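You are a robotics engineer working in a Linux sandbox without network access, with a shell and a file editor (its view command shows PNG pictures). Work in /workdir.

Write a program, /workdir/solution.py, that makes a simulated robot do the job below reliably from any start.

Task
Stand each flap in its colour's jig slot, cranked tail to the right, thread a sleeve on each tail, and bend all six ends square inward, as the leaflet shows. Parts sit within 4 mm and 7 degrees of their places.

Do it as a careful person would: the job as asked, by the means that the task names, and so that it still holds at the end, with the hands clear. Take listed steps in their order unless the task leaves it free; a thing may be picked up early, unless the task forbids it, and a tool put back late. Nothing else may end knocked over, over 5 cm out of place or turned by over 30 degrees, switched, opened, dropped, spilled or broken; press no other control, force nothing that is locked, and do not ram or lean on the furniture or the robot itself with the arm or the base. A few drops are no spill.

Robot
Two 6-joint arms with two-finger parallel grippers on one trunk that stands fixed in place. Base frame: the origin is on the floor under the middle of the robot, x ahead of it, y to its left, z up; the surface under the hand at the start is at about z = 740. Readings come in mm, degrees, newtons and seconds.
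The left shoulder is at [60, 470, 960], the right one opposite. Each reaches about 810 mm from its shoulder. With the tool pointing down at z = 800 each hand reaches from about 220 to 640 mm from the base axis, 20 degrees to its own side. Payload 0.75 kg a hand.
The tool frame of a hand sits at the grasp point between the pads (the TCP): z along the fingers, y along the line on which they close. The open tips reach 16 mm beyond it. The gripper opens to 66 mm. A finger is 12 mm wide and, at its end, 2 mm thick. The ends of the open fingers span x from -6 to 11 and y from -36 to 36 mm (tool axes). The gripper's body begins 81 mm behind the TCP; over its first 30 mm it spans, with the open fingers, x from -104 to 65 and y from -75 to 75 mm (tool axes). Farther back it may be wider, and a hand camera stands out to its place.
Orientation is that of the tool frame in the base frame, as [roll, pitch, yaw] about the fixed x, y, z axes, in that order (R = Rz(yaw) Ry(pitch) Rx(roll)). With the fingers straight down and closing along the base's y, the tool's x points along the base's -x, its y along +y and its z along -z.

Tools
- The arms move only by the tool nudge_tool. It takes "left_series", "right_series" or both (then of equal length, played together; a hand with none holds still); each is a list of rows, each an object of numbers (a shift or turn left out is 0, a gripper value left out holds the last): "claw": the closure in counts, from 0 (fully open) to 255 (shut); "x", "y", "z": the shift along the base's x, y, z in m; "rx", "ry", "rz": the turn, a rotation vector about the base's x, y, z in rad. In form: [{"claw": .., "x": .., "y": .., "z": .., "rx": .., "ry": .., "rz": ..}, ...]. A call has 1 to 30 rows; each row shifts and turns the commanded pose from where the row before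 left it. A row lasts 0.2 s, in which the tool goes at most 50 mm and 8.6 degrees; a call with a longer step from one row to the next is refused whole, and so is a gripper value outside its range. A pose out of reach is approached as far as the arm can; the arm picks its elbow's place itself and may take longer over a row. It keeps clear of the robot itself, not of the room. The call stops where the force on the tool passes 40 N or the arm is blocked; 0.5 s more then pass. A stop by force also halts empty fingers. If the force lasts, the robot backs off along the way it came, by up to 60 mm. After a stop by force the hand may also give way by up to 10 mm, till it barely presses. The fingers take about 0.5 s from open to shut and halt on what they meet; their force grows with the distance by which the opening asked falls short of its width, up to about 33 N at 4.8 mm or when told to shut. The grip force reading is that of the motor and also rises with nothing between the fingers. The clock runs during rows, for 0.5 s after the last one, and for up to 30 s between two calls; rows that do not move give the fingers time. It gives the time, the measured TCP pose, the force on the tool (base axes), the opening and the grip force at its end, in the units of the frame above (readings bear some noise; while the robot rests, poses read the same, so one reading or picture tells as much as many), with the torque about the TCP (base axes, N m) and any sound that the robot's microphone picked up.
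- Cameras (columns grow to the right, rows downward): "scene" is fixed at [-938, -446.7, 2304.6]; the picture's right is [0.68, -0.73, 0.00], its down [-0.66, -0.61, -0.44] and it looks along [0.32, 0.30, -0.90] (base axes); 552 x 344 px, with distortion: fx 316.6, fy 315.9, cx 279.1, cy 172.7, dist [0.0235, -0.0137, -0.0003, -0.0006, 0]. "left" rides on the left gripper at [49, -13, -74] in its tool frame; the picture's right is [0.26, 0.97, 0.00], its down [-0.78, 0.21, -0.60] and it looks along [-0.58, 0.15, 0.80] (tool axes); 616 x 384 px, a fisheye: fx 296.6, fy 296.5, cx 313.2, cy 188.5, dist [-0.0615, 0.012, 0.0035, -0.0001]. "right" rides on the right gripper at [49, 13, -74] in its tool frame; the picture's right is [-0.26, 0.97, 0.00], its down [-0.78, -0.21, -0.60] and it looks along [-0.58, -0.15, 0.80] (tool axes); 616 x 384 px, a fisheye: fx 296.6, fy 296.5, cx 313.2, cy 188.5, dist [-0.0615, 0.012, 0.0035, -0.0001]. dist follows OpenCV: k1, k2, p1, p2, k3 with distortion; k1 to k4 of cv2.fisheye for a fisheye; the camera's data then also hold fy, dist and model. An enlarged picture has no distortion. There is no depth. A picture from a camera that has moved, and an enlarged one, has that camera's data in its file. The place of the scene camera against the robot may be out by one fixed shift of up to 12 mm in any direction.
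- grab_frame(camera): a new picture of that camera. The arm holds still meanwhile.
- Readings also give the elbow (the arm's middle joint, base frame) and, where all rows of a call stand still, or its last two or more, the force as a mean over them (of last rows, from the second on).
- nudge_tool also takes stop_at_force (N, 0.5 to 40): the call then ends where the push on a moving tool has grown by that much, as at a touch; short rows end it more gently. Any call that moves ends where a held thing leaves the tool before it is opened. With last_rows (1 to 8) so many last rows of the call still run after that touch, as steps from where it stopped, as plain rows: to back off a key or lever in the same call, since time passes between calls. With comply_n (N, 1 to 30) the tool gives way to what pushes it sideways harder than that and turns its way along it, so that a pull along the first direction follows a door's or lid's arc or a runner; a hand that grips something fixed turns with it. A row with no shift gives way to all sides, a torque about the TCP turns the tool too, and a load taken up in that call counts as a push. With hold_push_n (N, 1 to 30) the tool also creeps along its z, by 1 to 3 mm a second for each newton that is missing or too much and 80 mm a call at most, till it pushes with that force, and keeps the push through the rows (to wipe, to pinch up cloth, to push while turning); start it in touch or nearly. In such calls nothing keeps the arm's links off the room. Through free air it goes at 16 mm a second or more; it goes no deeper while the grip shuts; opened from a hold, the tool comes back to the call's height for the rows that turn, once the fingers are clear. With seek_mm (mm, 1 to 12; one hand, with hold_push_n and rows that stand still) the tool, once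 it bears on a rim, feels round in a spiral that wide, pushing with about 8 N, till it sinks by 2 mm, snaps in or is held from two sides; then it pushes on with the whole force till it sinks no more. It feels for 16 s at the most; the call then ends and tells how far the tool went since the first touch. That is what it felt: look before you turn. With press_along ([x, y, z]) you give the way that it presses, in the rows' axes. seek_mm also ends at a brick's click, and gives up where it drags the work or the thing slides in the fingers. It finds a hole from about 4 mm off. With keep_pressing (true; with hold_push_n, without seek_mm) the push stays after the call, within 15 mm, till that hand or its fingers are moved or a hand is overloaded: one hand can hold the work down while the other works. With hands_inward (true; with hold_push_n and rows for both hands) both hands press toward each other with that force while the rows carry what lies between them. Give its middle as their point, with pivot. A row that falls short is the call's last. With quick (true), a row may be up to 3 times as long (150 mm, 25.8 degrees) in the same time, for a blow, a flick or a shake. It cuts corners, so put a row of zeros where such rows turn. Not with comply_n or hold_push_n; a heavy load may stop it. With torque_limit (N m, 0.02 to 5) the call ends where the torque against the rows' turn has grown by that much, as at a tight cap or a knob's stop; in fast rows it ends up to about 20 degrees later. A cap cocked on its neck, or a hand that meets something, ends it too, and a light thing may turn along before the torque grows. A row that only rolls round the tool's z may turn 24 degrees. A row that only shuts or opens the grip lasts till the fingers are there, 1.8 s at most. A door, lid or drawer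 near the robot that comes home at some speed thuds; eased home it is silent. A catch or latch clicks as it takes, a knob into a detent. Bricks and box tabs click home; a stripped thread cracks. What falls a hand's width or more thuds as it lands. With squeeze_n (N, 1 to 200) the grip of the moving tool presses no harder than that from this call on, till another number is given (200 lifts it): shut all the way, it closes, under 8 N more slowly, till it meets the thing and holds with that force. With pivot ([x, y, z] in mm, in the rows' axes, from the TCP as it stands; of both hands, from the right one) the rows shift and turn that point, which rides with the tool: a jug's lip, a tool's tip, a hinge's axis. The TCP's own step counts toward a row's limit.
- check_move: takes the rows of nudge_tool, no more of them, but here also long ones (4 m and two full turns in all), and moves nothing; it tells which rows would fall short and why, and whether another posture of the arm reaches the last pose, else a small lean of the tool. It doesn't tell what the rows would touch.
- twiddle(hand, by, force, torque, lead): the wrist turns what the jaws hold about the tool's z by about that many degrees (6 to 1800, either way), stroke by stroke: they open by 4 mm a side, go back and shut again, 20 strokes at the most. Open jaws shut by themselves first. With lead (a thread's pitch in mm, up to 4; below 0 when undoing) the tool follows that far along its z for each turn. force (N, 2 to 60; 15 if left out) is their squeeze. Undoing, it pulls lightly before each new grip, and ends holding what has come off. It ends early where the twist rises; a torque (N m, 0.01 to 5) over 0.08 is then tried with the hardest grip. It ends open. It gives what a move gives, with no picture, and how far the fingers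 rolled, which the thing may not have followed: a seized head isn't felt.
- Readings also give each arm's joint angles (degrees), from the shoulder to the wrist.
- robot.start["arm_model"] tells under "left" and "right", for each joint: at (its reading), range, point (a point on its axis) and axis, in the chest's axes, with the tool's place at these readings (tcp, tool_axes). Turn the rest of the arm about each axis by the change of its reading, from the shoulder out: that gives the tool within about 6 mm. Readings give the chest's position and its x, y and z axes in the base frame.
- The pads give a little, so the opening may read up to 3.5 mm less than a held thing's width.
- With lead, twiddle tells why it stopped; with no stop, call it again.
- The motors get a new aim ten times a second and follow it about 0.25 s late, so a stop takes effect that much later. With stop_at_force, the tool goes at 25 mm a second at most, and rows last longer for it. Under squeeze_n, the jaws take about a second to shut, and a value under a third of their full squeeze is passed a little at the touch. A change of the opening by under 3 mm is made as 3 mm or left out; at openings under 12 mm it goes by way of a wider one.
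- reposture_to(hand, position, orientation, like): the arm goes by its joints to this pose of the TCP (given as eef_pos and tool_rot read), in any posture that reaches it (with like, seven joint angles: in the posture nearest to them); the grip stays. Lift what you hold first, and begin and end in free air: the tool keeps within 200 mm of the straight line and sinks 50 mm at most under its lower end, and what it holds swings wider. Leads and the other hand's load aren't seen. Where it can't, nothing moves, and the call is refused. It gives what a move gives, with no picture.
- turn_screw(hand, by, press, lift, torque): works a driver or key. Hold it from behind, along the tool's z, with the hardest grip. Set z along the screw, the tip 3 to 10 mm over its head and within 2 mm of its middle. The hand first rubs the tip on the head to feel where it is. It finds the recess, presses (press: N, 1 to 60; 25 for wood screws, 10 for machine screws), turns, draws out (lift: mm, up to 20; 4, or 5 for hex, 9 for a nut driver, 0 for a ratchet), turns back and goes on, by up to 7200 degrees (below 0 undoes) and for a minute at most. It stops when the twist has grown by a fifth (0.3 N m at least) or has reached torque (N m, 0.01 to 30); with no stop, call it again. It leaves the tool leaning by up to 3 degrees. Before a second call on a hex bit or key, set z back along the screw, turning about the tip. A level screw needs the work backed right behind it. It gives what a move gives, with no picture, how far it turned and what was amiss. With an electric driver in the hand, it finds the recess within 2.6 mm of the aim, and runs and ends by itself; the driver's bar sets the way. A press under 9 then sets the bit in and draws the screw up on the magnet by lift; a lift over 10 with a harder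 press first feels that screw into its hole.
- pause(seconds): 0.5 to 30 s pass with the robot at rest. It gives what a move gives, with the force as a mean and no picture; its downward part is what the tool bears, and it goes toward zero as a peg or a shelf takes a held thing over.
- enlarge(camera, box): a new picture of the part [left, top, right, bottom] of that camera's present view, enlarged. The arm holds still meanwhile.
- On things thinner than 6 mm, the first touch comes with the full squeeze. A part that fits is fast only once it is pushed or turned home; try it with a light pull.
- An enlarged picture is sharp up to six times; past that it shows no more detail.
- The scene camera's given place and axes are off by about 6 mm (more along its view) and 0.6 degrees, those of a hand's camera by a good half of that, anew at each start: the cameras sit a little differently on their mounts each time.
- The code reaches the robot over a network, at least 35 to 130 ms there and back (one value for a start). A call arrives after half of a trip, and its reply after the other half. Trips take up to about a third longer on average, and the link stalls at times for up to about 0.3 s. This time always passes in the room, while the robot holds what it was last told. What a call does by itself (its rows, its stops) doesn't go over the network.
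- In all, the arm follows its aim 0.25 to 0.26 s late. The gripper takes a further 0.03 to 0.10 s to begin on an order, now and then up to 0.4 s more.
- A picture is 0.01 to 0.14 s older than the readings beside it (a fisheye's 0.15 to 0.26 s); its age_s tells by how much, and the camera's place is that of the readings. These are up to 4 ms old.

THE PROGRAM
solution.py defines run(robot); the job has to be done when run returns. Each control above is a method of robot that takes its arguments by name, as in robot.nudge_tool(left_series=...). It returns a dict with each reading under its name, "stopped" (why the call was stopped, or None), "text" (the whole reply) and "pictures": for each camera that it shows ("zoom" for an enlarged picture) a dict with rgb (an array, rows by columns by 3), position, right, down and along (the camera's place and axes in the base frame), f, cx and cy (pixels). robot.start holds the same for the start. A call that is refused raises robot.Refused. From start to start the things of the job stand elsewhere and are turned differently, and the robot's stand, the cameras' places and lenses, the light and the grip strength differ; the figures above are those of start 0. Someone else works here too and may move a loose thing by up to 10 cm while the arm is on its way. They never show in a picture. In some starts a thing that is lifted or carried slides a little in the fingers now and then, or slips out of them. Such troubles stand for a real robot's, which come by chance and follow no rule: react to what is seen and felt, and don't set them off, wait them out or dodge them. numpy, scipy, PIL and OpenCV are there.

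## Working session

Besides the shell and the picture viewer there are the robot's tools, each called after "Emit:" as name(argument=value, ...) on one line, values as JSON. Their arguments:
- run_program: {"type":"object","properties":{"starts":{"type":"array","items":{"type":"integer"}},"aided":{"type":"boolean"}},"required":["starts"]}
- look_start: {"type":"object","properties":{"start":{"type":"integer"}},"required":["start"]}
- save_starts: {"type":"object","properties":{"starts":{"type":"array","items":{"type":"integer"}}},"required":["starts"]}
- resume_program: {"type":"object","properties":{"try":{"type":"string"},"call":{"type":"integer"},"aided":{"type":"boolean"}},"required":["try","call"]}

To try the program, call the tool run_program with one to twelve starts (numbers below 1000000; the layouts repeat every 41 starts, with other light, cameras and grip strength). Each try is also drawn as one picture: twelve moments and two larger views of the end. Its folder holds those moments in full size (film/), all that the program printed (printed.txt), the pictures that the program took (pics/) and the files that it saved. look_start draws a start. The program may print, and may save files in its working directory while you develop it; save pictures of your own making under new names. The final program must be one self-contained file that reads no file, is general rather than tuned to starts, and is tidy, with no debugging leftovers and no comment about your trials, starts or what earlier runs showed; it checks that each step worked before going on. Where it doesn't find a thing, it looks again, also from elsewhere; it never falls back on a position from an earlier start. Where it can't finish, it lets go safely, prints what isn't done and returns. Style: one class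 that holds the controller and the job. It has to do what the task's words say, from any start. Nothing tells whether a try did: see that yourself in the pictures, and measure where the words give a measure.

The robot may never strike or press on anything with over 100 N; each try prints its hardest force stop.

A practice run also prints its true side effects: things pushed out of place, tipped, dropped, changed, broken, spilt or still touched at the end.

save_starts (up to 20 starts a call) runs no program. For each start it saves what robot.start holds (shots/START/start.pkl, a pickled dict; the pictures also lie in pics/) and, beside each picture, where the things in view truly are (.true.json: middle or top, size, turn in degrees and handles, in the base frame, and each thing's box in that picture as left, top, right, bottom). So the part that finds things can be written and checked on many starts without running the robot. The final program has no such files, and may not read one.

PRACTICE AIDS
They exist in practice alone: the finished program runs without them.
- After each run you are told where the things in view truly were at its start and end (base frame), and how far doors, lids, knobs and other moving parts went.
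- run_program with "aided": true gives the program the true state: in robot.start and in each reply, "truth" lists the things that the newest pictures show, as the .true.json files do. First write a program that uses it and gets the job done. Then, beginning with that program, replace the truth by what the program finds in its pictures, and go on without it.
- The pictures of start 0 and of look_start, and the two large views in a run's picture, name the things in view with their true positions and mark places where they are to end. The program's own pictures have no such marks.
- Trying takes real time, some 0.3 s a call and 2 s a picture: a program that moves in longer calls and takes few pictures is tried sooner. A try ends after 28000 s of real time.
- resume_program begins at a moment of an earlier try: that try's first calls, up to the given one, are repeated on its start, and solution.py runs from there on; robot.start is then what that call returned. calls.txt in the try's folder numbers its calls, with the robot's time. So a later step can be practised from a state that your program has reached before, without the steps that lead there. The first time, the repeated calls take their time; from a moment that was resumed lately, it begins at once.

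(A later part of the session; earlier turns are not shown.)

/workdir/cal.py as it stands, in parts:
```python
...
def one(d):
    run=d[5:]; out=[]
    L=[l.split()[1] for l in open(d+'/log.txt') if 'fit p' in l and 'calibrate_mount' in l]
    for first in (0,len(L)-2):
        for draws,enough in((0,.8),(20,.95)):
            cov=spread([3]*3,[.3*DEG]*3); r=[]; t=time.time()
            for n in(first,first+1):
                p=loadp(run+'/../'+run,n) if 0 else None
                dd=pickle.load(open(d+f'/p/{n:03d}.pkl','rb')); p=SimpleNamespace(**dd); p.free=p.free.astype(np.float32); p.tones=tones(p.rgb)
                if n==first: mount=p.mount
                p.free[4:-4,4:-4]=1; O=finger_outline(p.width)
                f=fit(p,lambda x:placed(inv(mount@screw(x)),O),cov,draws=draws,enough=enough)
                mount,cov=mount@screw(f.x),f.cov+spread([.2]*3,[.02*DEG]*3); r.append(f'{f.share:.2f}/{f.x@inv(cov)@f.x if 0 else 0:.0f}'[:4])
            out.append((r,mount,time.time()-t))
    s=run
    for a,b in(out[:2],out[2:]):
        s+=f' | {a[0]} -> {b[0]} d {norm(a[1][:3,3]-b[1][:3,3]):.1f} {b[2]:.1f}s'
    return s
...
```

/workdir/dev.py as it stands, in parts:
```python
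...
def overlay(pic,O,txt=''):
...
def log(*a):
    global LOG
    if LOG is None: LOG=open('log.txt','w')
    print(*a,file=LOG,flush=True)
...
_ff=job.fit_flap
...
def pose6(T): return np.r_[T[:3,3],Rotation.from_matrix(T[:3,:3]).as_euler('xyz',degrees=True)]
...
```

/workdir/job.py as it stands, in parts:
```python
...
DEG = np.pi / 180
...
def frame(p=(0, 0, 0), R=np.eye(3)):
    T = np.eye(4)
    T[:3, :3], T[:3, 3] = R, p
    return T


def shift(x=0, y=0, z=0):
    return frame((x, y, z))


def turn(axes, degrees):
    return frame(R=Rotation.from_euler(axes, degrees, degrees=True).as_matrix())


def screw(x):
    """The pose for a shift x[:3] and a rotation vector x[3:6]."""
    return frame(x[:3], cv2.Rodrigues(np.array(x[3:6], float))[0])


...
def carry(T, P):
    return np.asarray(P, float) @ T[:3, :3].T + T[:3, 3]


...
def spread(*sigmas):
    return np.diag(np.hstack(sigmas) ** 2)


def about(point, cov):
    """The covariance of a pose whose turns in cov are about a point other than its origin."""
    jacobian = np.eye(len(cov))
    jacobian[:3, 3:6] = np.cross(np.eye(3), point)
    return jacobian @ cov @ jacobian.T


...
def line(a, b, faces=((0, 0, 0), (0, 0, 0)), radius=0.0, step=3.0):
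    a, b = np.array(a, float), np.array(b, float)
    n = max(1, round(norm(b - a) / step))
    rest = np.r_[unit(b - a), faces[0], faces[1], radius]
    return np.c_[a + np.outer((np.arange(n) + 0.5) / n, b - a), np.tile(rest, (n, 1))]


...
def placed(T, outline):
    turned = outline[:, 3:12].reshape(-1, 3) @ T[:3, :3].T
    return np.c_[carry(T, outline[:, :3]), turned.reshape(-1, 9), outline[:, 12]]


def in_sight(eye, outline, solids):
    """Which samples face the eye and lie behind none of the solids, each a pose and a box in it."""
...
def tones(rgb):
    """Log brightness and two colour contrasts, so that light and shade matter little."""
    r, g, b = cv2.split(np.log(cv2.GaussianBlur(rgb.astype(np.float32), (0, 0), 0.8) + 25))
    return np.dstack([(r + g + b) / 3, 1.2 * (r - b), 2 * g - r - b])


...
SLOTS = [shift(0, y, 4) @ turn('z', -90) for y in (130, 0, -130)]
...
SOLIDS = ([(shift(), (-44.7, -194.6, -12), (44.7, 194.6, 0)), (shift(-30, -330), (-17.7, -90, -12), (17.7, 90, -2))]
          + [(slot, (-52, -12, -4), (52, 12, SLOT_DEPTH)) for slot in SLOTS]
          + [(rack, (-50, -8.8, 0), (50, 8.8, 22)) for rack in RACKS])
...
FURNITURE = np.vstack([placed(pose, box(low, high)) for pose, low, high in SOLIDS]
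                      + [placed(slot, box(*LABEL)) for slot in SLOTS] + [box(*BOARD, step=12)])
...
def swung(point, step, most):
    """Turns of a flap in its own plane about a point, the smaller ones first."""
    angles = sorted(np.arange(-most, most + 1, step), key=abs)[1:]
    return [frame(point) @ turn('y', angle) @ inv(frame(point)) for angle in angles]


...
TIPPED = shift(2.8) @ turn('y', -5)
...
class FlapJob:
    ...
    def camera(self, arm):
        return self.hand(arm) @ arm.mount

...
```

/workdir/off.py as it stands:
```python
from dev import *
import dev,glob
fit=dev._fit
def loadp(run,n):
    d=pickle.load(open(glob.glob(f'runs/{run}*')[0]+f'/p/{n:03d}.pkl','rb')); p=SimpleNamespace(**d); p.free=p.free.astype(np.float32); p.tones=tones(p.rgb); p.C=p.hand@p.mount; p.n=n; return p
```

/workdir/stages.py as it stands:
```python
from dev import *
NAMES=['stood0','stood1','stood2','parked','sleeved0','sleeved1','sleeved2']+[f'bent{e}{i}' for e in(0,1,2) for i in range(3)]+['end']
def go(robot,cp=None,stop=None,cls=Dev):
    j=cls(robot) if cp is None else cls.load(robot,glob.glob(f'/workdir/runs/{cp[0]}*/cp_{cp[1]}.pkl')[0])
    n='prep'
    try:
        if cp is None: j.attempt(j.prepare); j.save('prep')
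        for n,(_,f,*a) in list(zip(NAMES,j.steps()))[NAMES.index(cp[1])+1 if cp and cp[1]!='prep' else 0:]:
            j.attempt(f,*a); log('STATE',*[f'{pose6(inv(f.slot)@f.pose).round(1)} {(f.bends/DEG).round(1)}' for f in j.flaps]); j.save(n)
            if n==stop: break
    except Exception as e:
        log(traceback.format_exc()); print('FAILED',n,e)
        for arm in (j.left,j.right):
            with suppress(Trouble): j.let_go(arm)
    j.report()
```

```bash
cd /workdir && ls runs/038_start48817 runs/038_start48817/pics | head -20; ls runs/038_start48817/pics | wc -l; head -5 runs/038_start48817/calls.txt; for s in 439 27340 48817 402113; do echo == $s; awk '{printf "%s", ($4=="enlarge"?"e":($4=="reposture_to"?"R":"."))} NR%100==0{print " "$1" "$2}' runs/038_start$s/calls.txt; echo; done
```

```text
runs/038_start48817:
calls.txt
film
film.png
pics
printed.txt
solution.py

runs/038_start48817/pics:
000_left.json
000_left.png
000_right.json
000_right.png
000_scene.json
000_scene.png
004_zoom.json
004_zoom.png
007_zoom.json
007_zoom.png
013_zoom.json
426
1 0.8 s reposture_to
2 3.7 s nudge_tool
3 5.0 s nudge_tool
4 5.1 s enlarge
5 6.7 s nudge_tool
== 439
R..e.e.R..e.e..e.e.e.e.e.ee..e.e.e.e.eeee..ee..ee.......e..e.e.....e..eeee.ee..eee.e..e..ee..ee..... 100 152.2
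..e..e.e.....e..eeee.ee...eee.e..e..ee..ee.......e..e.e.....e..eeee.ee..eee.e..e...eee..ee.ee...e.ee 200 306.7
e.eee....eee...eee..eee..ee.ee...e.eee.eee.....eee...eee..eee..ee.ee...e.eee.eee.....eee...eee.R...e 300 423.9
........ee...e.........ee...e........ee...e........ee...e........ee...e........ee...ee...ee...ee.... 400 617.9
.....ee.R
== 27340
R..e.e.R..e.e..e.e.e.e.e.ee..e.e.e.e.eeee..ee..ee.......e..e.e.....e..eeee.ee.....eee.e.ee......eee. 100 140.8
e.ee...........eee.e.ee.....eee.e.ee..eee.e.ee...eee.e....e..eeee.ee.....eee.e..e..ee..ee........e.. 200 265.5
e..e.....e..eeee.ee.eee.e..e..ee..ee........e..e.e.....e..eeee.ee..eee.e..e...eee..ee.ee...e.eee.eee 300 408.3
....eee...eee..eee..ee.ee...e.eee.eee...eee...eee..eee..ee.ee...e.eee.eee...eee...eee.R...e......... 400 527.3
ee...e........ee...e........ee...e........ee...e........ee...e.........ee.........ee.........ee...ee 500 695.0
...ee...ee.R
== 48817
R..e.e.R..e.e..e.e.e.e.e.ee..e.e.e.e.eeee..ee..ee.......e..e.e.....e..eeee.ee....eee.e..e..ee..ee... 100 150.1
....e..e.e.....e..eeee.ee...........eee.e..e..ee..ee.......e..e.e.....e..eeee.ee..eee.e..e...eee..ee 200 311.5
.ee...e....R.eee.eee.eee..eee..ee.ee...e.eee.eee......eee...eee..eee..ee.ee....e.eee.eee.....eee...e 300 434.7
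ee..ee.eeeee.eee.eee.eeeeeeeee.eeeeee..ee.ee.....e.....eee..ee.ee...e.eee.eee....eee...eee.R...e.... 400 595.4
....ee...e........ee...e.........ee...e........ee...e........ee...e........ee...ee...ee...ee.R
== 402113
R..e.e.R..e.e..e.e.e.e.e.ee..e.e.e.e.eeee..ee..ee.......e..e.e.....e..eeee.ee....eee.e..e.......ee.. 100 147.8
ee..ee.......e..e..e.....e..eeee.ee..eee.e..e..ee..ee.......e..e.e.....e..eeee.ee..eee.e..e...eee..e 200 304.2
e.ee...e.eee.eee.........eee...eee..eee..ee.ee...e.eee.eee......eee..eee.....eee..eee..eee...eee..ee 300 412.5
e..ee.ee....e.eee.eee.....eee..eee......eee...eee.R...e........ee...e.........ee...e.........ee...e. 400 559.7
.......ee...e........ee...e........ee...ee...ee...ee.R
```

```bash
cd /workdir && sed -n 205,216p runs/038_start48817/calls.txt | tr '\n' ';'; cat > pz.py <<'E'
import sys,glob,cv2,numpy as np,os
d=glob.glob(f'runs/{sys.argv[1]}')[0]; have=sorted(int(os.path.basename(f)[:3]) for f in glob.glob(d+'/pics/*_zoom.png'))
sel=[]
for a in sys.argv[3:]:
    lo,_,hi=a.partition('-'); sel+=[n for n in have if int(lo)<=n<=int(hi or lo)]
S=int(sys.argv[2]); ims=[]
for n in sel:
    im=cv2.resize(cv2.imread(f'{d}/pics/{n:03d}_zoom.png'),(S,S),interpolation=cv2.INTER_AREA)[::-1,::-1].copy()
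    cv2.putText(im,str(n),(4,18),0,.6,(0,255,255),2); ims.append(im)
k=1500//S; ims+=[ims[0]*0]*(-len(ims)%k)
cv2.imwrite('v.png',np.vstack([np.hstack(ims[i:i+k]) for i in range(0,len(ims),k)])); print(sel)
E
python pz.py 038_start48817 250 194-218 306-346
```

```text
205 318.1 s nudge_tool;206 319.8 s nudge_tool;207 319.9 s enlarge;208 323.1 s nudge_tool;209 324.5 s nudge_tool;210 326.6 s nudge_tool;211 328.2 s nudge_tool;212 329.1 s reposture_to;213 332.4 s nudge_tool;214 332.5 s enlarge;215 332.8 s enlarge;216 333.1 s enlarge;[196, 203, 206, 207, 208, 209, 211, 212, 216, 217, 218, 306, 310, 311, 313, 314, 319, 321, 322, 323, 325, 326, 327, 334, 335, 336, 340, 341, 342, 345, 346]
```

View /workdir/v.png

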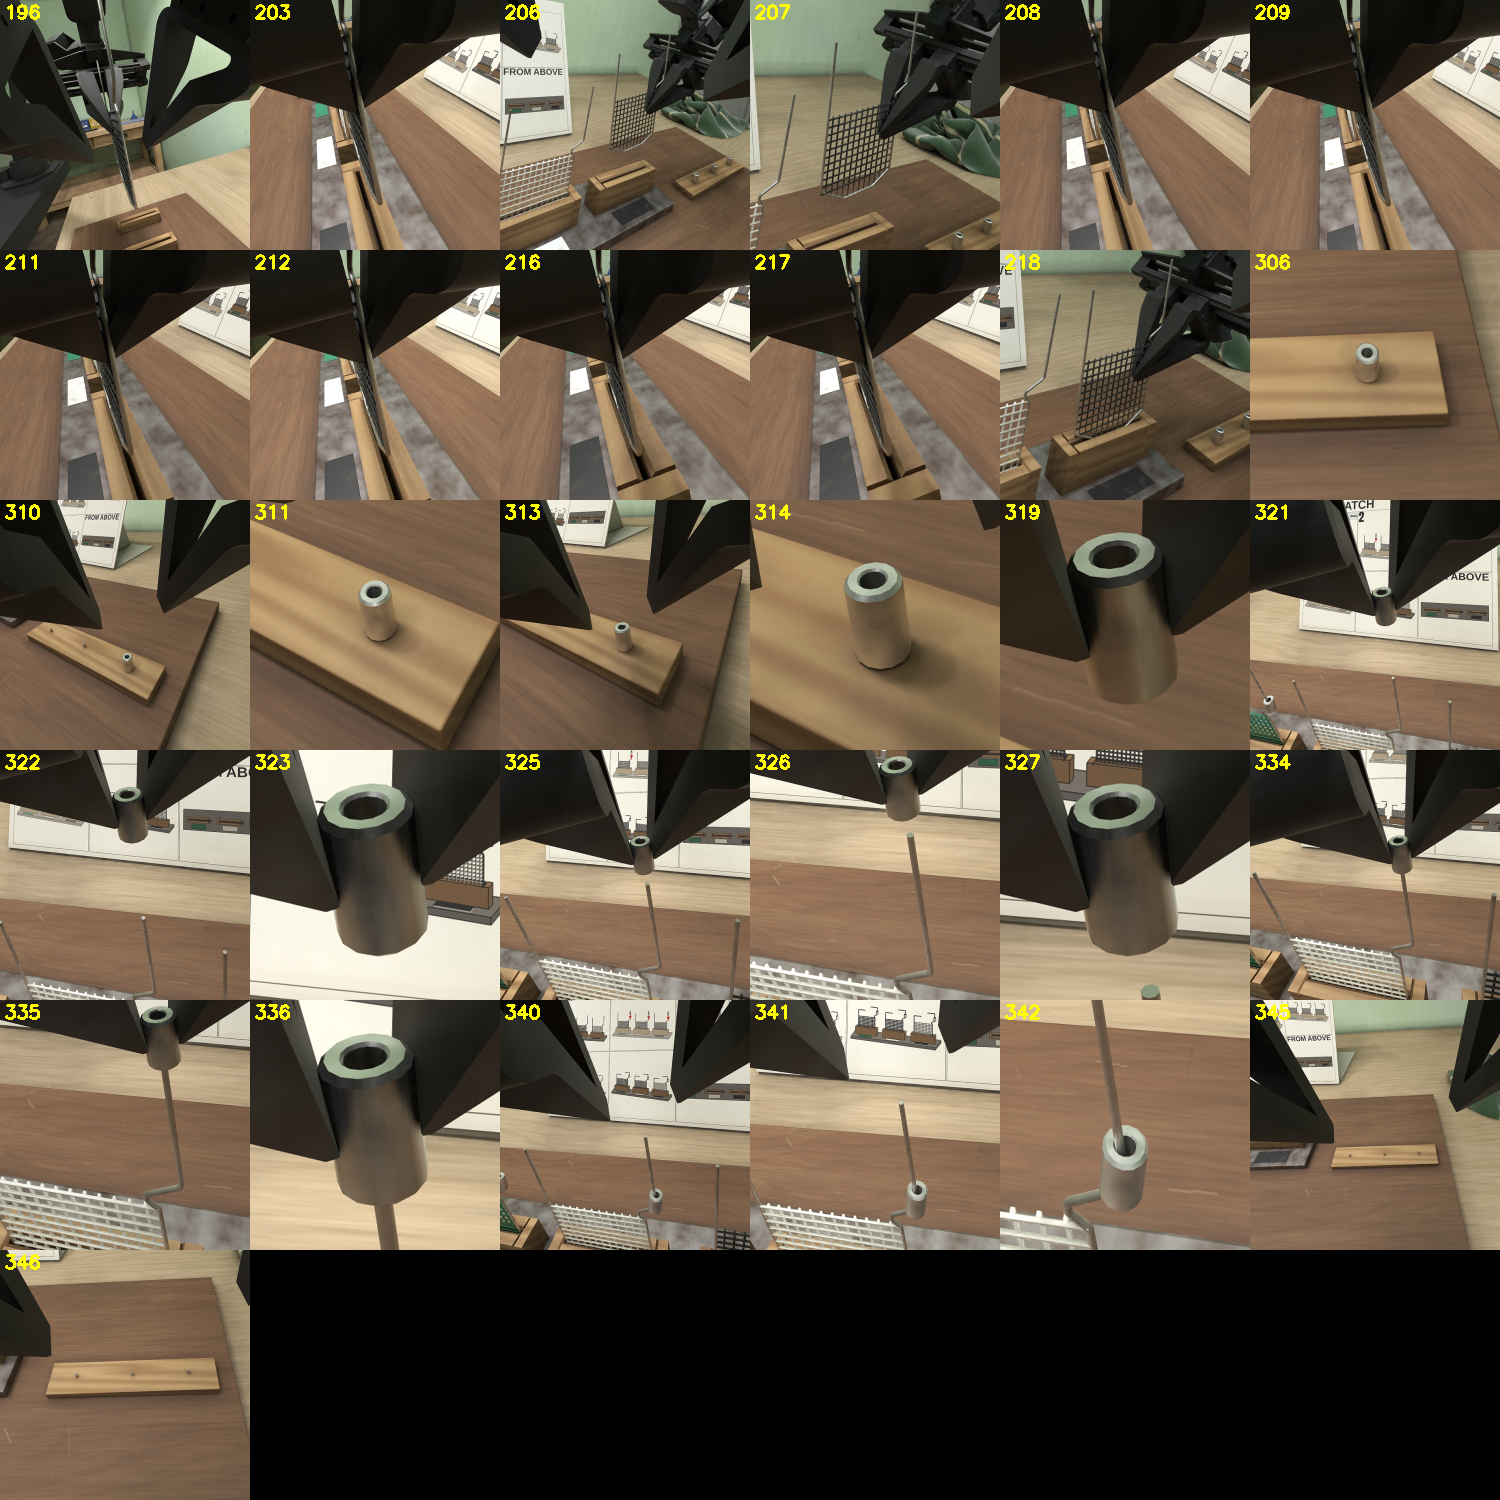

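```bash
cd /workdir && python pz.py 038_start48817 214 232-262 348-400
```

```text
[233, 234, 236, 237, 242, 249, 250, 251, 253, 254, 255, 258, 259, 260, 349, 350, 351, 352, 353, 355, 356, 357, 359, 360, 361, 364, 365, 366, 367, 368, 369, 370, 371, 372, 374, 375, 376, 377, 378, 379, 383, 384, 386, 387, 393, 400]
```

View /workdir/v.png

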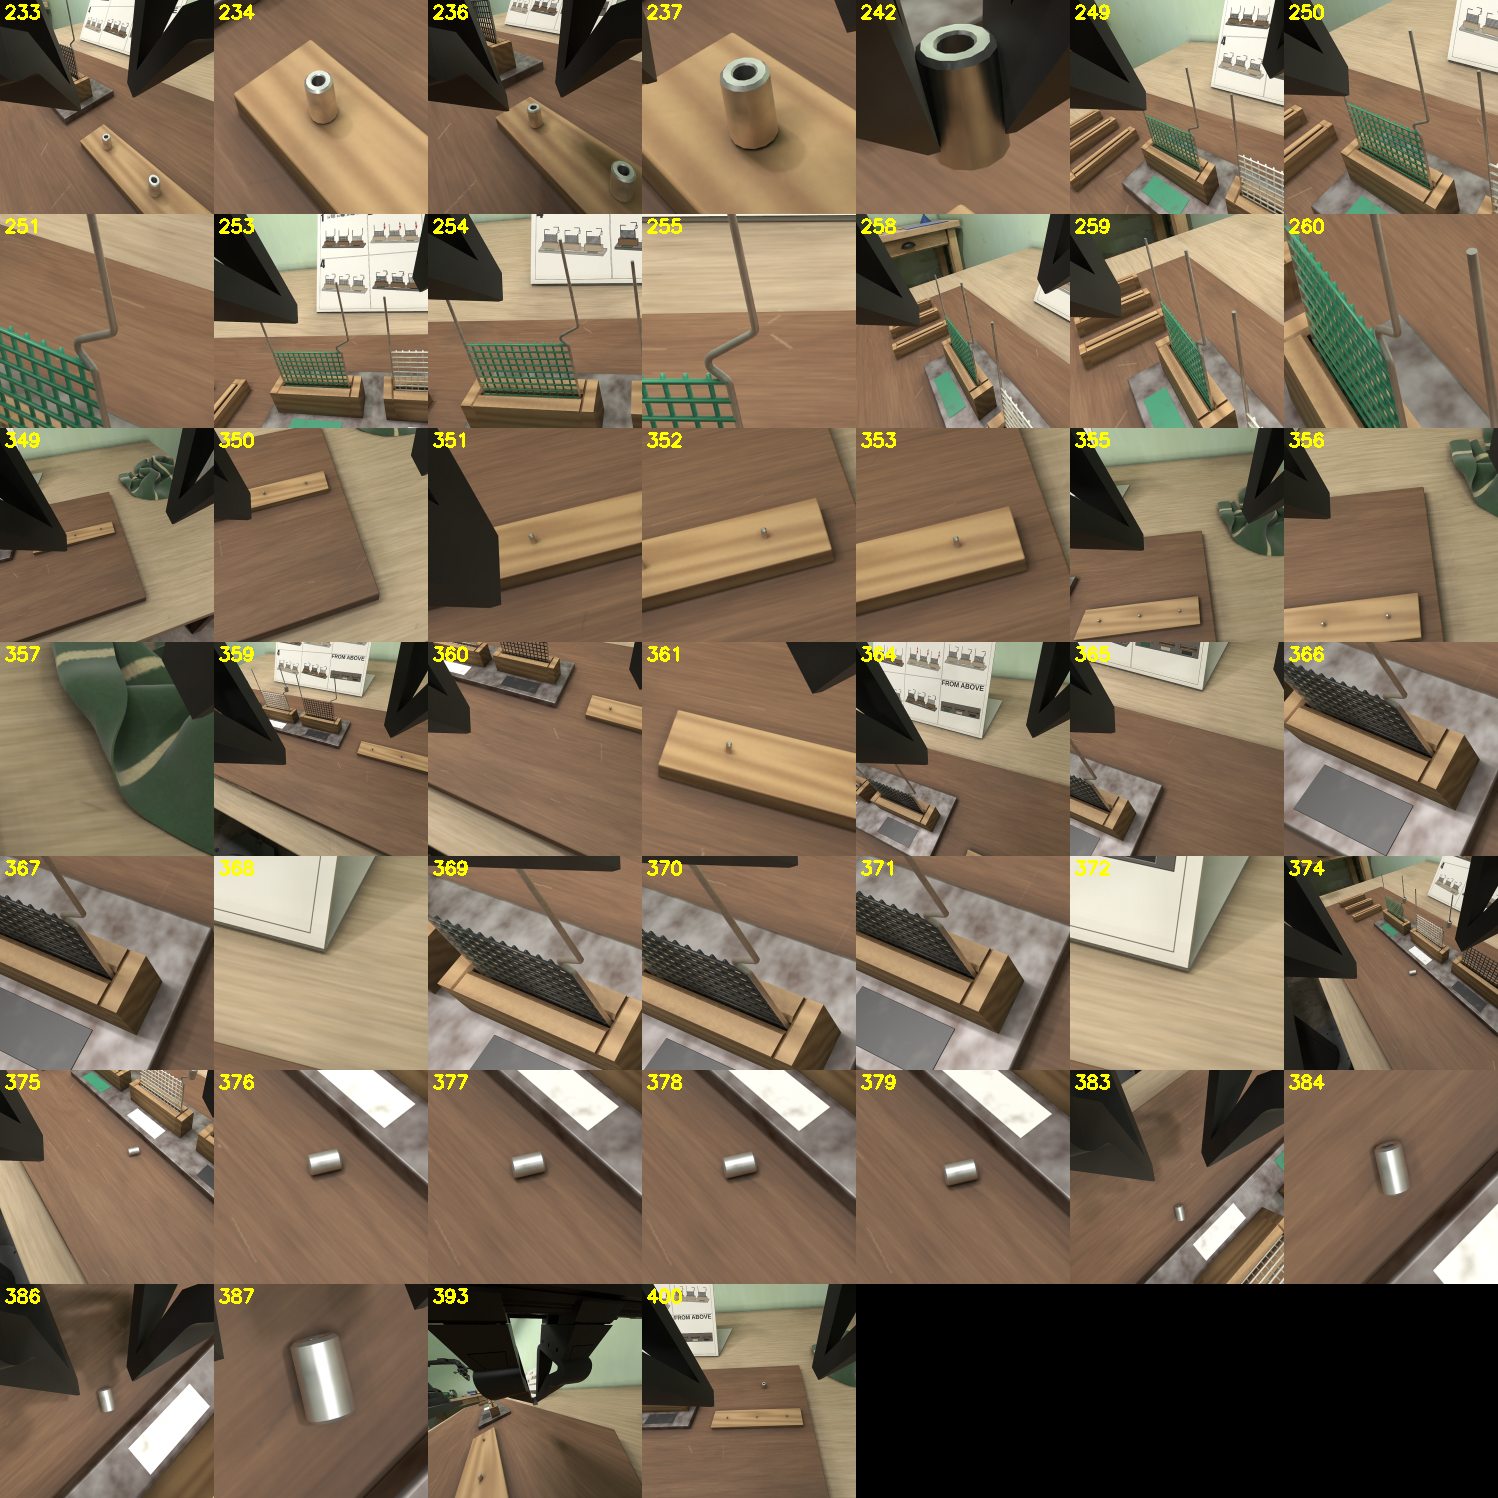

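```bash
cd /workdir && python pz.py 038_start27340 214 76-185
```

```text
[77, 85, 88, 89, 91, 92, 94, 95, 102, 103, 104, 107, 109, 110, 118, 119, 120, 123, 125, 126, 140, 141, 142, 144, 147, 148, 154, 155, 156, 159, 161, 162, 165, 166, 167, 170, 172, 173, 177, 178, 179, 182]
```

View /workdir/v.png

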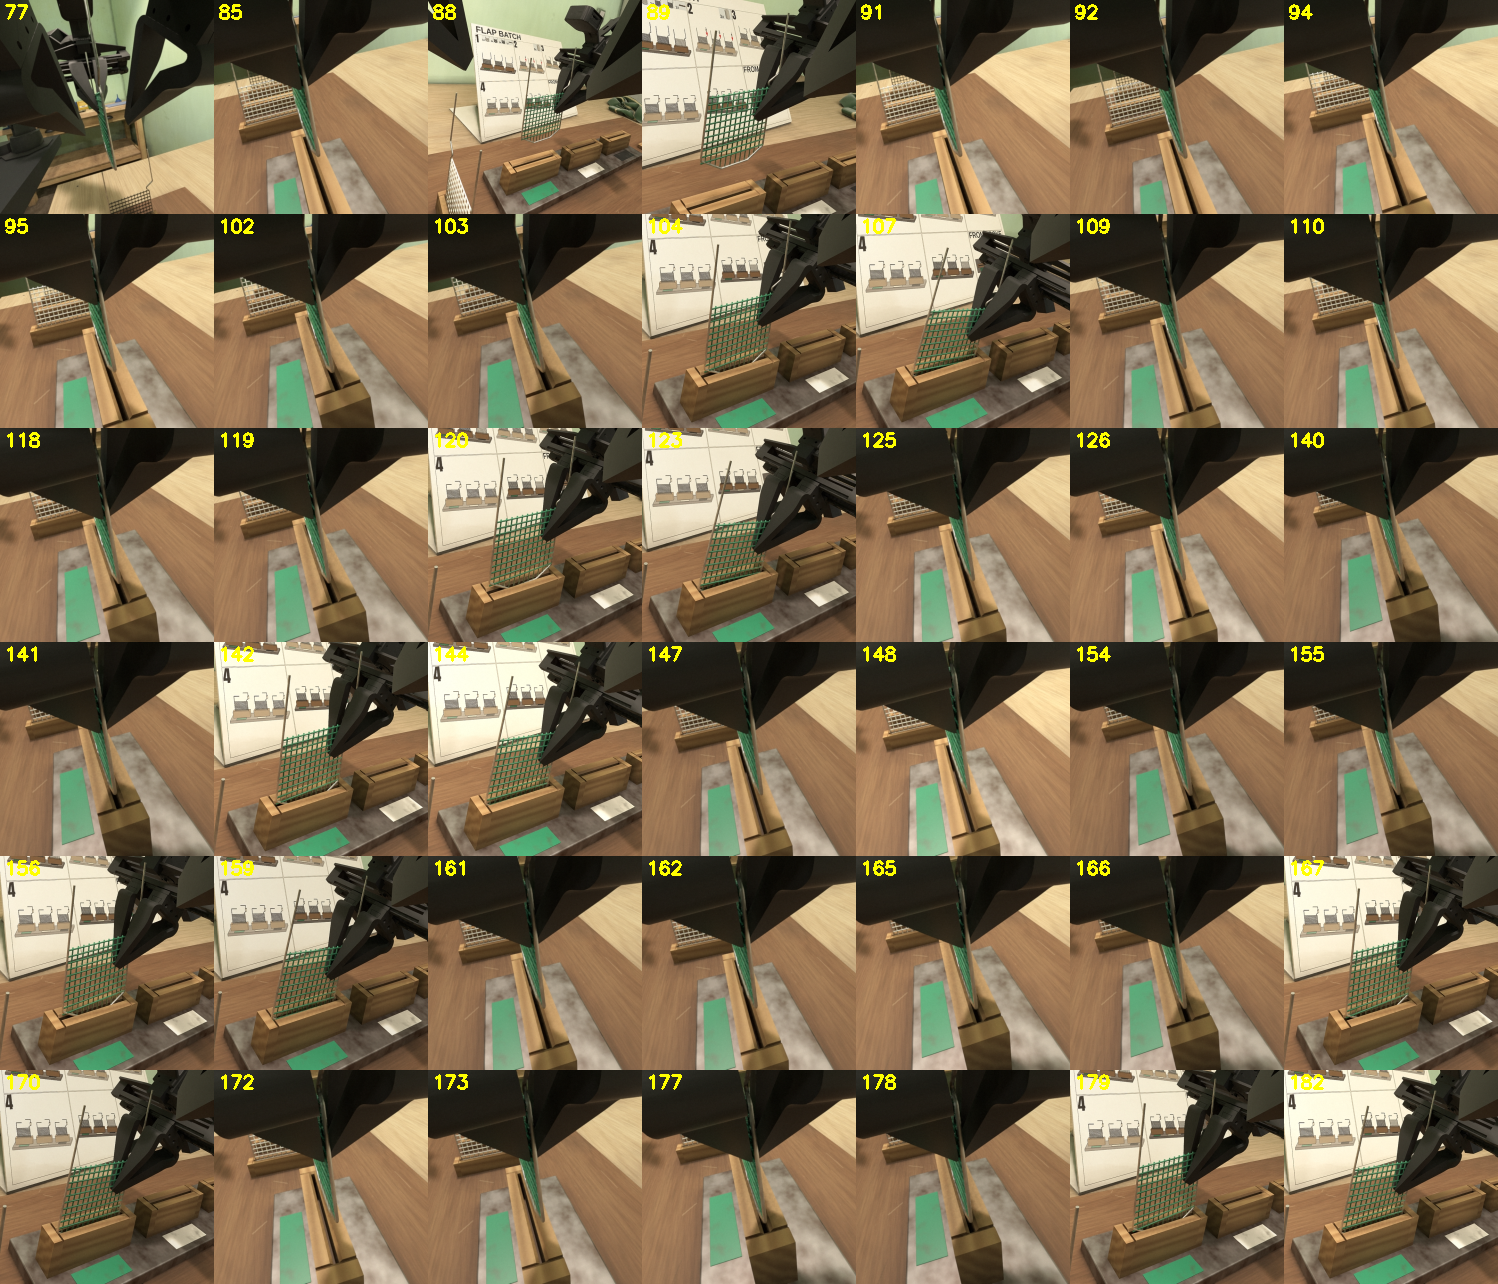

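```bash
cd /workdir && cp job.py old/job_h_final038.py && cat > solution.py <<'E'
import sys; sys.path.insert(0,'/workdir')
from stages import go
def run(robot): go(robot,stop='stood0')
E
```

```text
(no output)
```

Emit:
run_program(starts=[27340,402113])

```text
start 27340: the program ran to its end; ended at 124 s after 87 calls; force stops 0; side effects: none; picture: runs/039_start27340/film.png
truly, at the start (base frame, mm): green leaf flap middle [435.0, -12.0, 820.0], turned 0.0 degrees; barrel sleeve middle [430.0, -610.0, 775.0], turned -90.0 degrees; white leaf flap middle [435.0, -77.0, 820.0], turned 0.0 degrees; barrel sleeve middle [430.0, -670.0, 775.0], turned -90.0 degrees; black leaf flap middle [435.0, 53.0, 820.0], turned 0.0 degrees; barrel sleeve middle [430.0, -730.0, 775.0], turned -90.0 degrees; white flap leg end middle [390.0, -75.0, 880.0], turned to 0.0 degrees (shut -110.0, open 110.0); black flap leg end middle [390.0, 55.0, 880.0], turned to -0.0 degrees (shut -110.0, open 110.0); green flap leg end middle [390.0, -10.0, 880.0], turned to -0.0 degrees (shut -110.0, open 110.0); flap jig middle [460.0, -340.0, 781.0], turned -90.0 degrees; flap work board middle [430.0, -340.0, 760.0], turned -90.0 degrees
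truly, at the end (base frame, mm): green leaf flap middle [461.0, -216.0, 836.0], turned -90.0 degrees; white leaf flap middle [435.0, -77.0, 820.0], turned 0.0 degrees; black leaf flap middle [435.0, 53.0, 820.0], turned 0.0 degrees; green flap tail end middle [462.0, -261.0, 914.0], turned to 0.0 degrees (shut -110.0, open 110.0); flap jig middle [460.0, -340.0, 781.0], turned -90.0 degrees; green flap leg end middle [462.0, -171.0, 896.0], turned to -0.0 degrees (shut -110.0, open 110.0); flap work board middle [430.0, -340.0, 760.0], turned -90.0 degrees; white flap tail end middle [480.0, -74.0, 898.0], turned to 0.0 degrees (shut -110.0, open 110.0); flap batch leaflet middle [739.0, -382.0, 873.0], turned -82.0 degrees
truly, parts that move: white flap leg end turns from -110 (shut) to 110 (open) degrees: 0 at the start, 0 to 0 on the way, -0 at the end; black flap leg end turns from -110 (shut) to 110 (open) degrees: -0 at the start, -0 to -0 on the way, -0 at the end; green flap leg end turns from -110 (shut) to 110 (open) degrees: -0 at the start, -0 to -0 on the way, -0 at the end; white flap tail end turns from -110 (shut) to 110 (open) degrees: -0 at the start, -0 to -0 on the way, 0 at the end; green flap tail end turns from -110 (shut) to 110 (open) degrees: 0 at the start, 0 to 0 on the way, 0 at the end; black flap tail end turns from -110 (shut) to 110 (open) degrees: 0 at the start, 0 to 0 on the way, 0 at the end

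start 402113: the program ran to its end; ended at 127 s after 87 calls; force stops 0; side effects: none; picture: runs/039_start402113/film.png
truly, at the start (base frame, mm): green leaf flap middle [435.0, 88.0, 820.0], turned 0.0 degrees; barrel sleeve middle [430.0, -510.0, 775.0], turned -90.0 degrees; white leaf flap middle [435.0, 23.0, 820.0], turned 0.0 degrees; barrel sleeve middle [430.0, -570.0, 775.0], turned -90.0 degrees; black leaf flap middle [435.0, 153.0, 820.0], turned 0.0 degrees; barrel sleeve middle [430.0, -630.0, 775.0], turned -90.0 degrees; white flap leg end middle [390.0, 26.0, 880.0], turned to 0.0 degrees (shut -110.0, open 110.0); black flap leg end middle [390.0, 156.0, 880.0], turned to -0.0 degrees (shut -110.0, open 110.0); green flap leg end middle [390.0, 91.0, 880.0], turned to -0.0 degrees (shut -110.0, open 110.0); white flap tail end middle [480.0, 26.0, 898.0], turned to -0.0 degrees (shut -110.0, open 110.0); flap jig middle [460.0, -240.0, 781.0], turned -90.0 degrees; flap work board middle [430.0, -240.0, 760.0], turned -90.0 degrees
truly, at the end (base frame, mm): green leaf flap middle [461.0, -115.0, 836.0], turned -90.0 degrees; white leaf flap middle [435.0, 23.0, 820.0], turned 0.0 degrees; black leaf flap middle [435.0, 153.0, 820.0], turned 0.0 degrees; green flap tail end middle [463.0, -160.0, 914.0], turned to 0.0 degrees (shut -110.0, open 110.0); flap jig middle [460.0, -240.0, 781.0], turned -90.0 degrees; green flap leg end middle [463.0, -70.0, 896.0], turned to -0.0 degrees (shut -110.0, open 110.0); flap work board middle [430.0, -240.0, 760.0], turned -90.0 degrees; white flap tail end middle [480.0, 26.0, 898.0], turned to 0.0 degrees (shut -110.0, open 110.0); flap batch leaflet middle [782.0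, -263.0, 873.0], turned -91.0 degrees
truly, parts that move: white flap leg end turns from -110 (shut) to 110 (open) degrees: 0 at the start, 0 to 0 on the way, -0 at the end; black flap leg end turns from -110 (shut) to 110 (open) degrees: -0 at the start, -0 to -0 on the way, -0 at the end; green flap leg end turns from -110 (shut) to 110 (open) degrees: -0 at the start, -0 to -0 on the way, -0 at the end; white flap tail end turns from -110 (shut) to 110 (open) degrees: -0 at the start, -0 to -0 on the way, 0 at the end; black flap tail end turns from -110 (shut) to 110 (open) degrees: 0 at the start, 0 to 0 on the way, 0 at the end; green flap tail end turns from -110 (shut) to 110 (open) degrees: 0 at the start, 0 to 0 on the way, 0 at the end
```

```bash
cd /workdir && python - <<'E'
import cv2,numpy as np
d='runs/038_start27340'; ims=[]
for n in (104,107,120,123,142,144,156,159):
    im=cv2.imread(f'{d}/pics/{n:03d}_zoom.png')[::-1,::-1][230:530,150:470]
    im=cv2.resize(im,None,fx=1.2,fy=1.2,interpolation=cv2.INTER_CUBIC); cv2.putText(im,str(n),(4,18),0,.6,(0,255,255),2); ims.append(im)
cv2.imwrite('v.png',np.vstack([np.hstack(ims[:4]),np.hstack(ims[4:])]))
E
grep "WATCH\|DIP" runs/039_start27340/log.txt; for f in runs/03[67]_*/log.txt; do grep WATCH $f | wc -l; done | tr '\n' ' '
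```

```text
WATCH [-0.1  0.3 -0.2  0.3 -0.5  0.1] in slot [ 3.5 -0.9 65.   0.4 -5.5 -0. ]
DIP from [ 3.44  1.25 10.28] aimed [0.19 0.49 0.38] after [1.79 0.12 0.1 ] depth -7.95
WATCH [ 0.   0.5  0.5  0.6  0.2 -0. ] in slot [ 2.7 -0.3 22.  -1.  -5.1 -1. ]
WATCH [ 0.   0.   0.1  0.2 -0.1  0.3] in slot [0.6 0.4 0.3 0.3 0.  0.3]
9 10 9 9 9 9 9 9 10 9 9 9 9 9 9 9 9 9 9 9 9 9 9 9 
```

View /workdir/v.png

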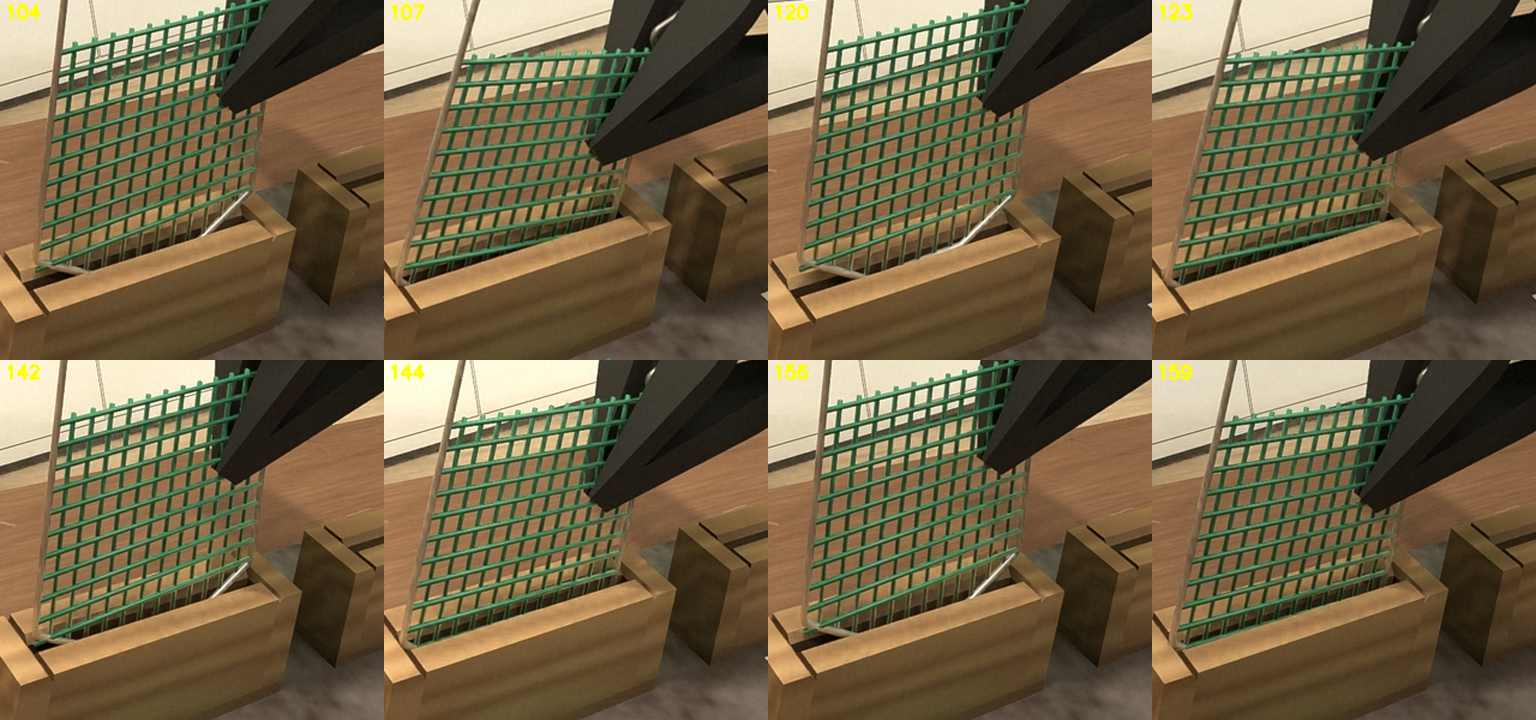

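```bash
cd /workdir && cat runs/038_start27340/pics/103_zoom.json | cut -c1-600; cat > jam.py <<'E'
from off import *
import json,job
job.fit=dev._fit
d='runs/038_start27340'
def load(n):
    j=json.load(open(f'{d}/pics/{n:03d}_zoom.json')); rgb=cv2.imread(f'{d}/pics/{n:03d}_zoom.png')[:,:,::-1].copy()
    C=shift(-460,340,-770)@frame(j['position'],Rotation.from_matrix(np.c_[j['right'],j['down'],j['along']]).as_matrix())
    free=np.pad(np.ones(np.subtract(rgb.shape[:2],8),np.float32),4)
    return SimpleNamespace(rgb=rgb,tones=tones(rgb),f=j['f'],centre=np.array([j['cx'],j['cy']]),free=free,camera=C)
def locate(p,C,cov):
    O=FURNITURE[in_sight(C[:3,3],FURNITURE,SOLIDS)]
    f=fit(p,lambda x:placed(inv(C@screw(x)),O),cov,draws=40,enough=.7); return C@screw(f.x),f
ims=[]
for group in((94,102,109,118,125,140,147,154,161,165,172,177),):
  fix=np.eye(4); cov=spread([12]*3,[2*DEG]*3)
  for n in group:
    p=load(n); dark=cv2.dilate((cv2.GaussianBlur(p.rgb.max(2),(0,0),6)<50).astype(np.uint8),np.ones((15,15))); dark[:250]=0; p.free*=1-dark
    C,f=locate(p,p.camera@fix,cov); fix=inv(p.camera)@C; cov=spread([2]*3,[.5*DEG]*3); p.camera=C
    q=load(n+1); q.camera=q.camera@fix; q.free=p.free
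    h=22 if n in(102,118,140,154,165,177) else 39
    fl=SimpleNamespace(pose=shift(z=h)@SLOTS[0]@TIPPED,bends=np.zeros(2))
    g=dev._ff(q,fl,SOLIDS,about((20,0,40),spread(.9,2.5,.9,2*DEG,.5*DEG,2*DEG)),spread([.1*DEG]*2),())
    if g is None: print(n,f'{f.share:.2f}',None); continue
    P=inv(SLOTS[0])@g.pose
    print(n,f'{f.share:.2f} {g.share:.2f}',pose6(P).round(1),'corner',carry(P,(-42,0,13)).round(1))
    if h==22: ims.append(overlay(q,np.vstack([g.outline,placed(inv(q.camera),np.vstack([placed(SLOTS[0],line((-46,y,30),(46,y,30),step=1)) for y in(0,)]))]),str(n))[150:560,180:430])
cv2.imwrite('v.png',np.hstack(ims))
E
timeout 500 python jam.py; python - <<'E'
import glob,re,numpy as np
R=[]
for f in glob.glob('/workdir/runs/03[67]_*/log.txt')+glob.glob('/workdir/runs/026_*/log.txt'):
    for l in open(f):
        if l.startswith('WATCH'):
            v=np.array(l.split('in slot')[1].strip()[1:-1].split(),float)
            if 15<v[2]<26: R.append(np.r_[v,v[1]-42*np.sin(np.radians(v[5]))-13*np.sin(np.radians(v[3]))])
R=np.array(R); np.set_printoptions(precision=2,suppress=True); print(len(R),R.mean(0),R.std(0),R.min(0),R.max(0),sep='\n')
E
```

```text
{"position": [445.7, -325.0, 885.2], "right": [-0.9271, 0.2647, 0.2655], "down": [0.3078, 0.1336, 0.942], "along": [0.2139, 0.955, -0.2053], "f": 526.4, "cx": 340.2, "cy": 463.3, "age_s": 0.25}
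94 0.74 0.78 [ 2.6 -0.9 39.3  0.2 -5.   0.1] corner [-40.4  -1.   48.6]
102 0.76 0.78 [ 2.8 -0.8 22.  -0.5 -5.  -0.6] corner [-40.2  -0.3  31.3]
109 0.78 0.68 [ 3.2  0.5 38.8  0.  -5.   0.1] corner [-39.8   0.4  48. ]
118 0.79 0.79 [ 2.5 -0.7 22.2 -0.9 -5.  -0.6] corner [-40.4  -0.1  31.5]
125 0.70 0.83 [ 2.2 -0.3 39.2 -0.2 -4.9  0.6] corner [-40.7  -0.7  48.6]
140 0.79 0.81 [ 2.8 -2.  22.  -1.2 -5.   1.3] corner [-40.2  -2.7  31.3]
147 0.69 0.74 [ 2.5  0.9 39.1 -1.1 -4.9  0.5] corner [-40.4   0.8  48.5]
154 0.78 0.72 [ 3.  -2.8 21.8 -2.1 -5.   0. ] corner [-40.   -2.3  31.1]
161 0.71 0.66 [ 3.1 -2.4 38.8 -2.4 -5.   0.2] corner [-39.9  -2.   48. ]
165 0.79 0.76 [ 2.9 -2.7 21.9 -1.3 -5.  -0. ] corner [-40.1  -2.4  31.2]
172 0.69 0.65 [ 2.8 -1.4 39.   1.1 -5.   0.6] corner [-40.2  -2.1  48.3]
177 0.77 0.80 [ 3.2 -0.6 21.7 -1.7 -5.   0.3] corner [-39.8  -0.5  31. ]
166
[ 1.22 -0.63 21.74 -0.73 -2.34 -0.45 -0.13]
[1.94 0.46 1.62 0.62 2.55 0.52 0.62]
[-6.2  -2.   15.9  -2.3  -9.2  -1.7  -2.08]
[ 5.6   1.   25.7   0.6   1.3   0.8   1.26]
```

View /workdir/v.png

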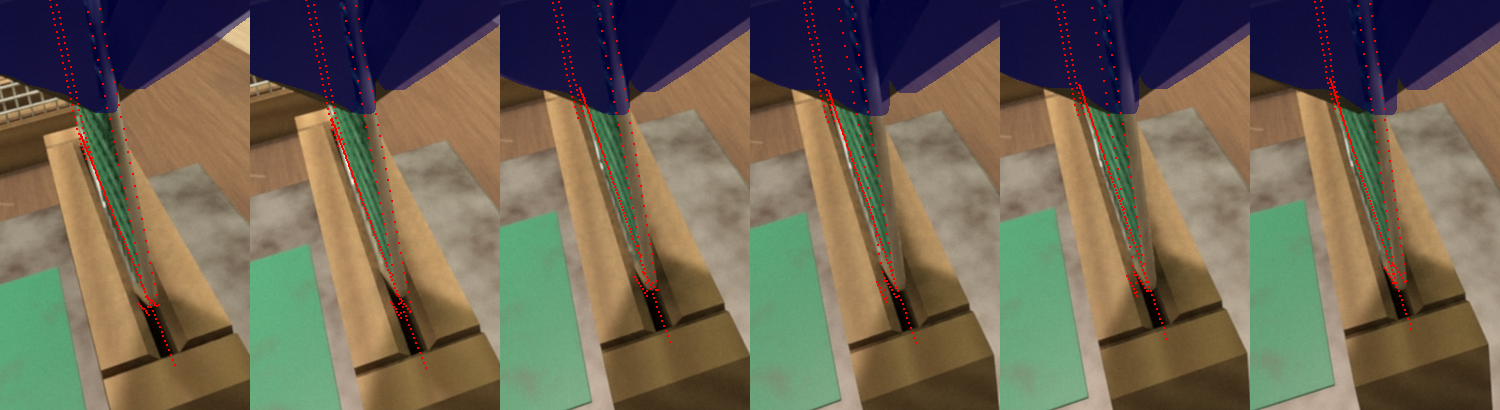

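```bash
cd /workdir && cat > jam2.py <<'E'
exec(open('jam.py').read().split('ims=[]')[0])
p=load(88); C,f=locate(p,p.camera,spread([12]*3,[2*DEG]*3)); fix=inv(p.camera)@C; print(f.share,pose6(fix))
ims=[]
for n,h,t in((89,65,-5),(104,22,-5),(107,10,10),(120,22,-5),(123,10,8),(142,22,-5),(144,12,5),(156,22,-5),(159,12,5),(167,22,-5),(170,12,5),(179,22,-5),(182,12,5)):
    q=load(n); q.camera=q.camera@fix
    fl=SimpleNamespace(pose=shift(z=h)@SLOTS[0]@turn('y',t),bends=np.zeros(2))
    g=dev._ff(q,fl,SOLIDS,about((20,0,40),spread(4,.5,4,.7*DEG,4*DEG,.7*DEG)),spread([.3*DEG]*2),swung((25,0,48),4,12))
    if g is None: print(n,None); continue
    P=inv(SLOTS[0])@g.pose
    print(n,f'{g.share:.2f}',pose6(P).round(1),'corner',carry(P,(-42,0,13)).round(1))
    if n in(104,107,144):
        O=np.vstack([g.outline,placed(inv(q.camera)@SLOTS[0],np.vstack([line((-43,-12,30),(-43,12,30),step=1),line((-52,0,30),(-30,0,30),step=1)]))])
        ims.append(cv2.resize(overlay(q,O)[400:520,130:255],None,fx=4,fy=4,interpolation=cv2.INTER_CUBIC))
cv2.imwrite('v.png',np.hstack(ims))
E
timeout 500 python jam2.py; python - <<'E'
import glob,re,numpy as np
R=[]
for f in glob.glob('/workdir/runs/03[67]_*/log.txt'):
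    for l in open(f):
        if l.startswith('WATCH'):
            v=np.array(l.split('in slot')[1].strip()[1:-1].split(),float)
            if 15<v[2]<26: R.append(np.r_[v,v[0]-42+13*np.sin(np.radians(v[4])),v[1]-42*np.sin(np.radians(v[5]))-13*np.sin(np.radians(v[3]))])
R=np.array(R); np.set_printoptions(precision=2,suppress=True); print(len(R),R.mean(0),R.std(0),R.min(0),R.max(0),sep='\n')
E
```

```text
0.8127022863105359 [ 0.69 -2.94  0.59  0.25 -0.8   1.42]
89 0.78 [ 7.1 -0.3 60.7 -0.2 -5.5 -1.2] corner [-35.9   0.6  69.6]
104 0.72 [ 4.4 -0.1 20.6 -0.  -6.  -0.8] corner [-38.7   0.5  29.1]
107 0.75 [-1.3 -0.5  6.7 -0.5  5.9  0.4] corner [-41.8  -0.7  23.9]
120 0.67 [ 2.5 -0.2 23.4 -0.2 -5.4 -0.3] corner [-40.5   0.1  32.4]
123 0.70 [-1.6 -0.8  8.3 -1.1  4.4  0.5] corner [-42.4  -0.9  24.5]
142 0.67 [ 2.2 -0.6 18.5 -0.7 -5.8 -0. ] corner [-40.9  -0.4  27.2]
144 0.71 [-1.5 -0.9 10.9 -0.9  1.5  1.2] corner [-43.2  -1.5  25. ]
156 0.62 [ 3.5 -0.8 21.4 -1.2 -6.3  0.6] corner [-39.7  -1.   29.7]
159 0.72 [-2.5 -0.8 11.3 -0.8  1.8  1.1] corner [-44.1  -1.4  25.6]
167 0.66 [ 1.7 -0.9 18.8 -1.  -5.8  0.5] corner [-41.4  -1.   27.5]
170 0.72 [-0.5 -0.4 10.4 -0.4  1.1  0.9] corner [-42.3  -1.   24.2]
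179 0.68 [ 4.  -1.2 18.7 -1.3 -6.1  0.7] corner [-39.2  -1.5  27.2]
182 0.70 [-0.3 -0.6 10.  -0.5  1.4  0.8] corner [-42.   -1.1  24. ]
72
[  2.74  -0.62  22.4   -0.9   -5.17  -0.6  -40.43   0.03]
[1.62 0.29 1.32 0.44 0.72 0.43 1.5  0.51]
[ -6.2   -1.4   18.7   -2.3   -9.2   -1.4  -48.72  -0.99]
[  5.6    0.1   25.7    0.3   -2.3    0.4  -38.04   1.26]
```

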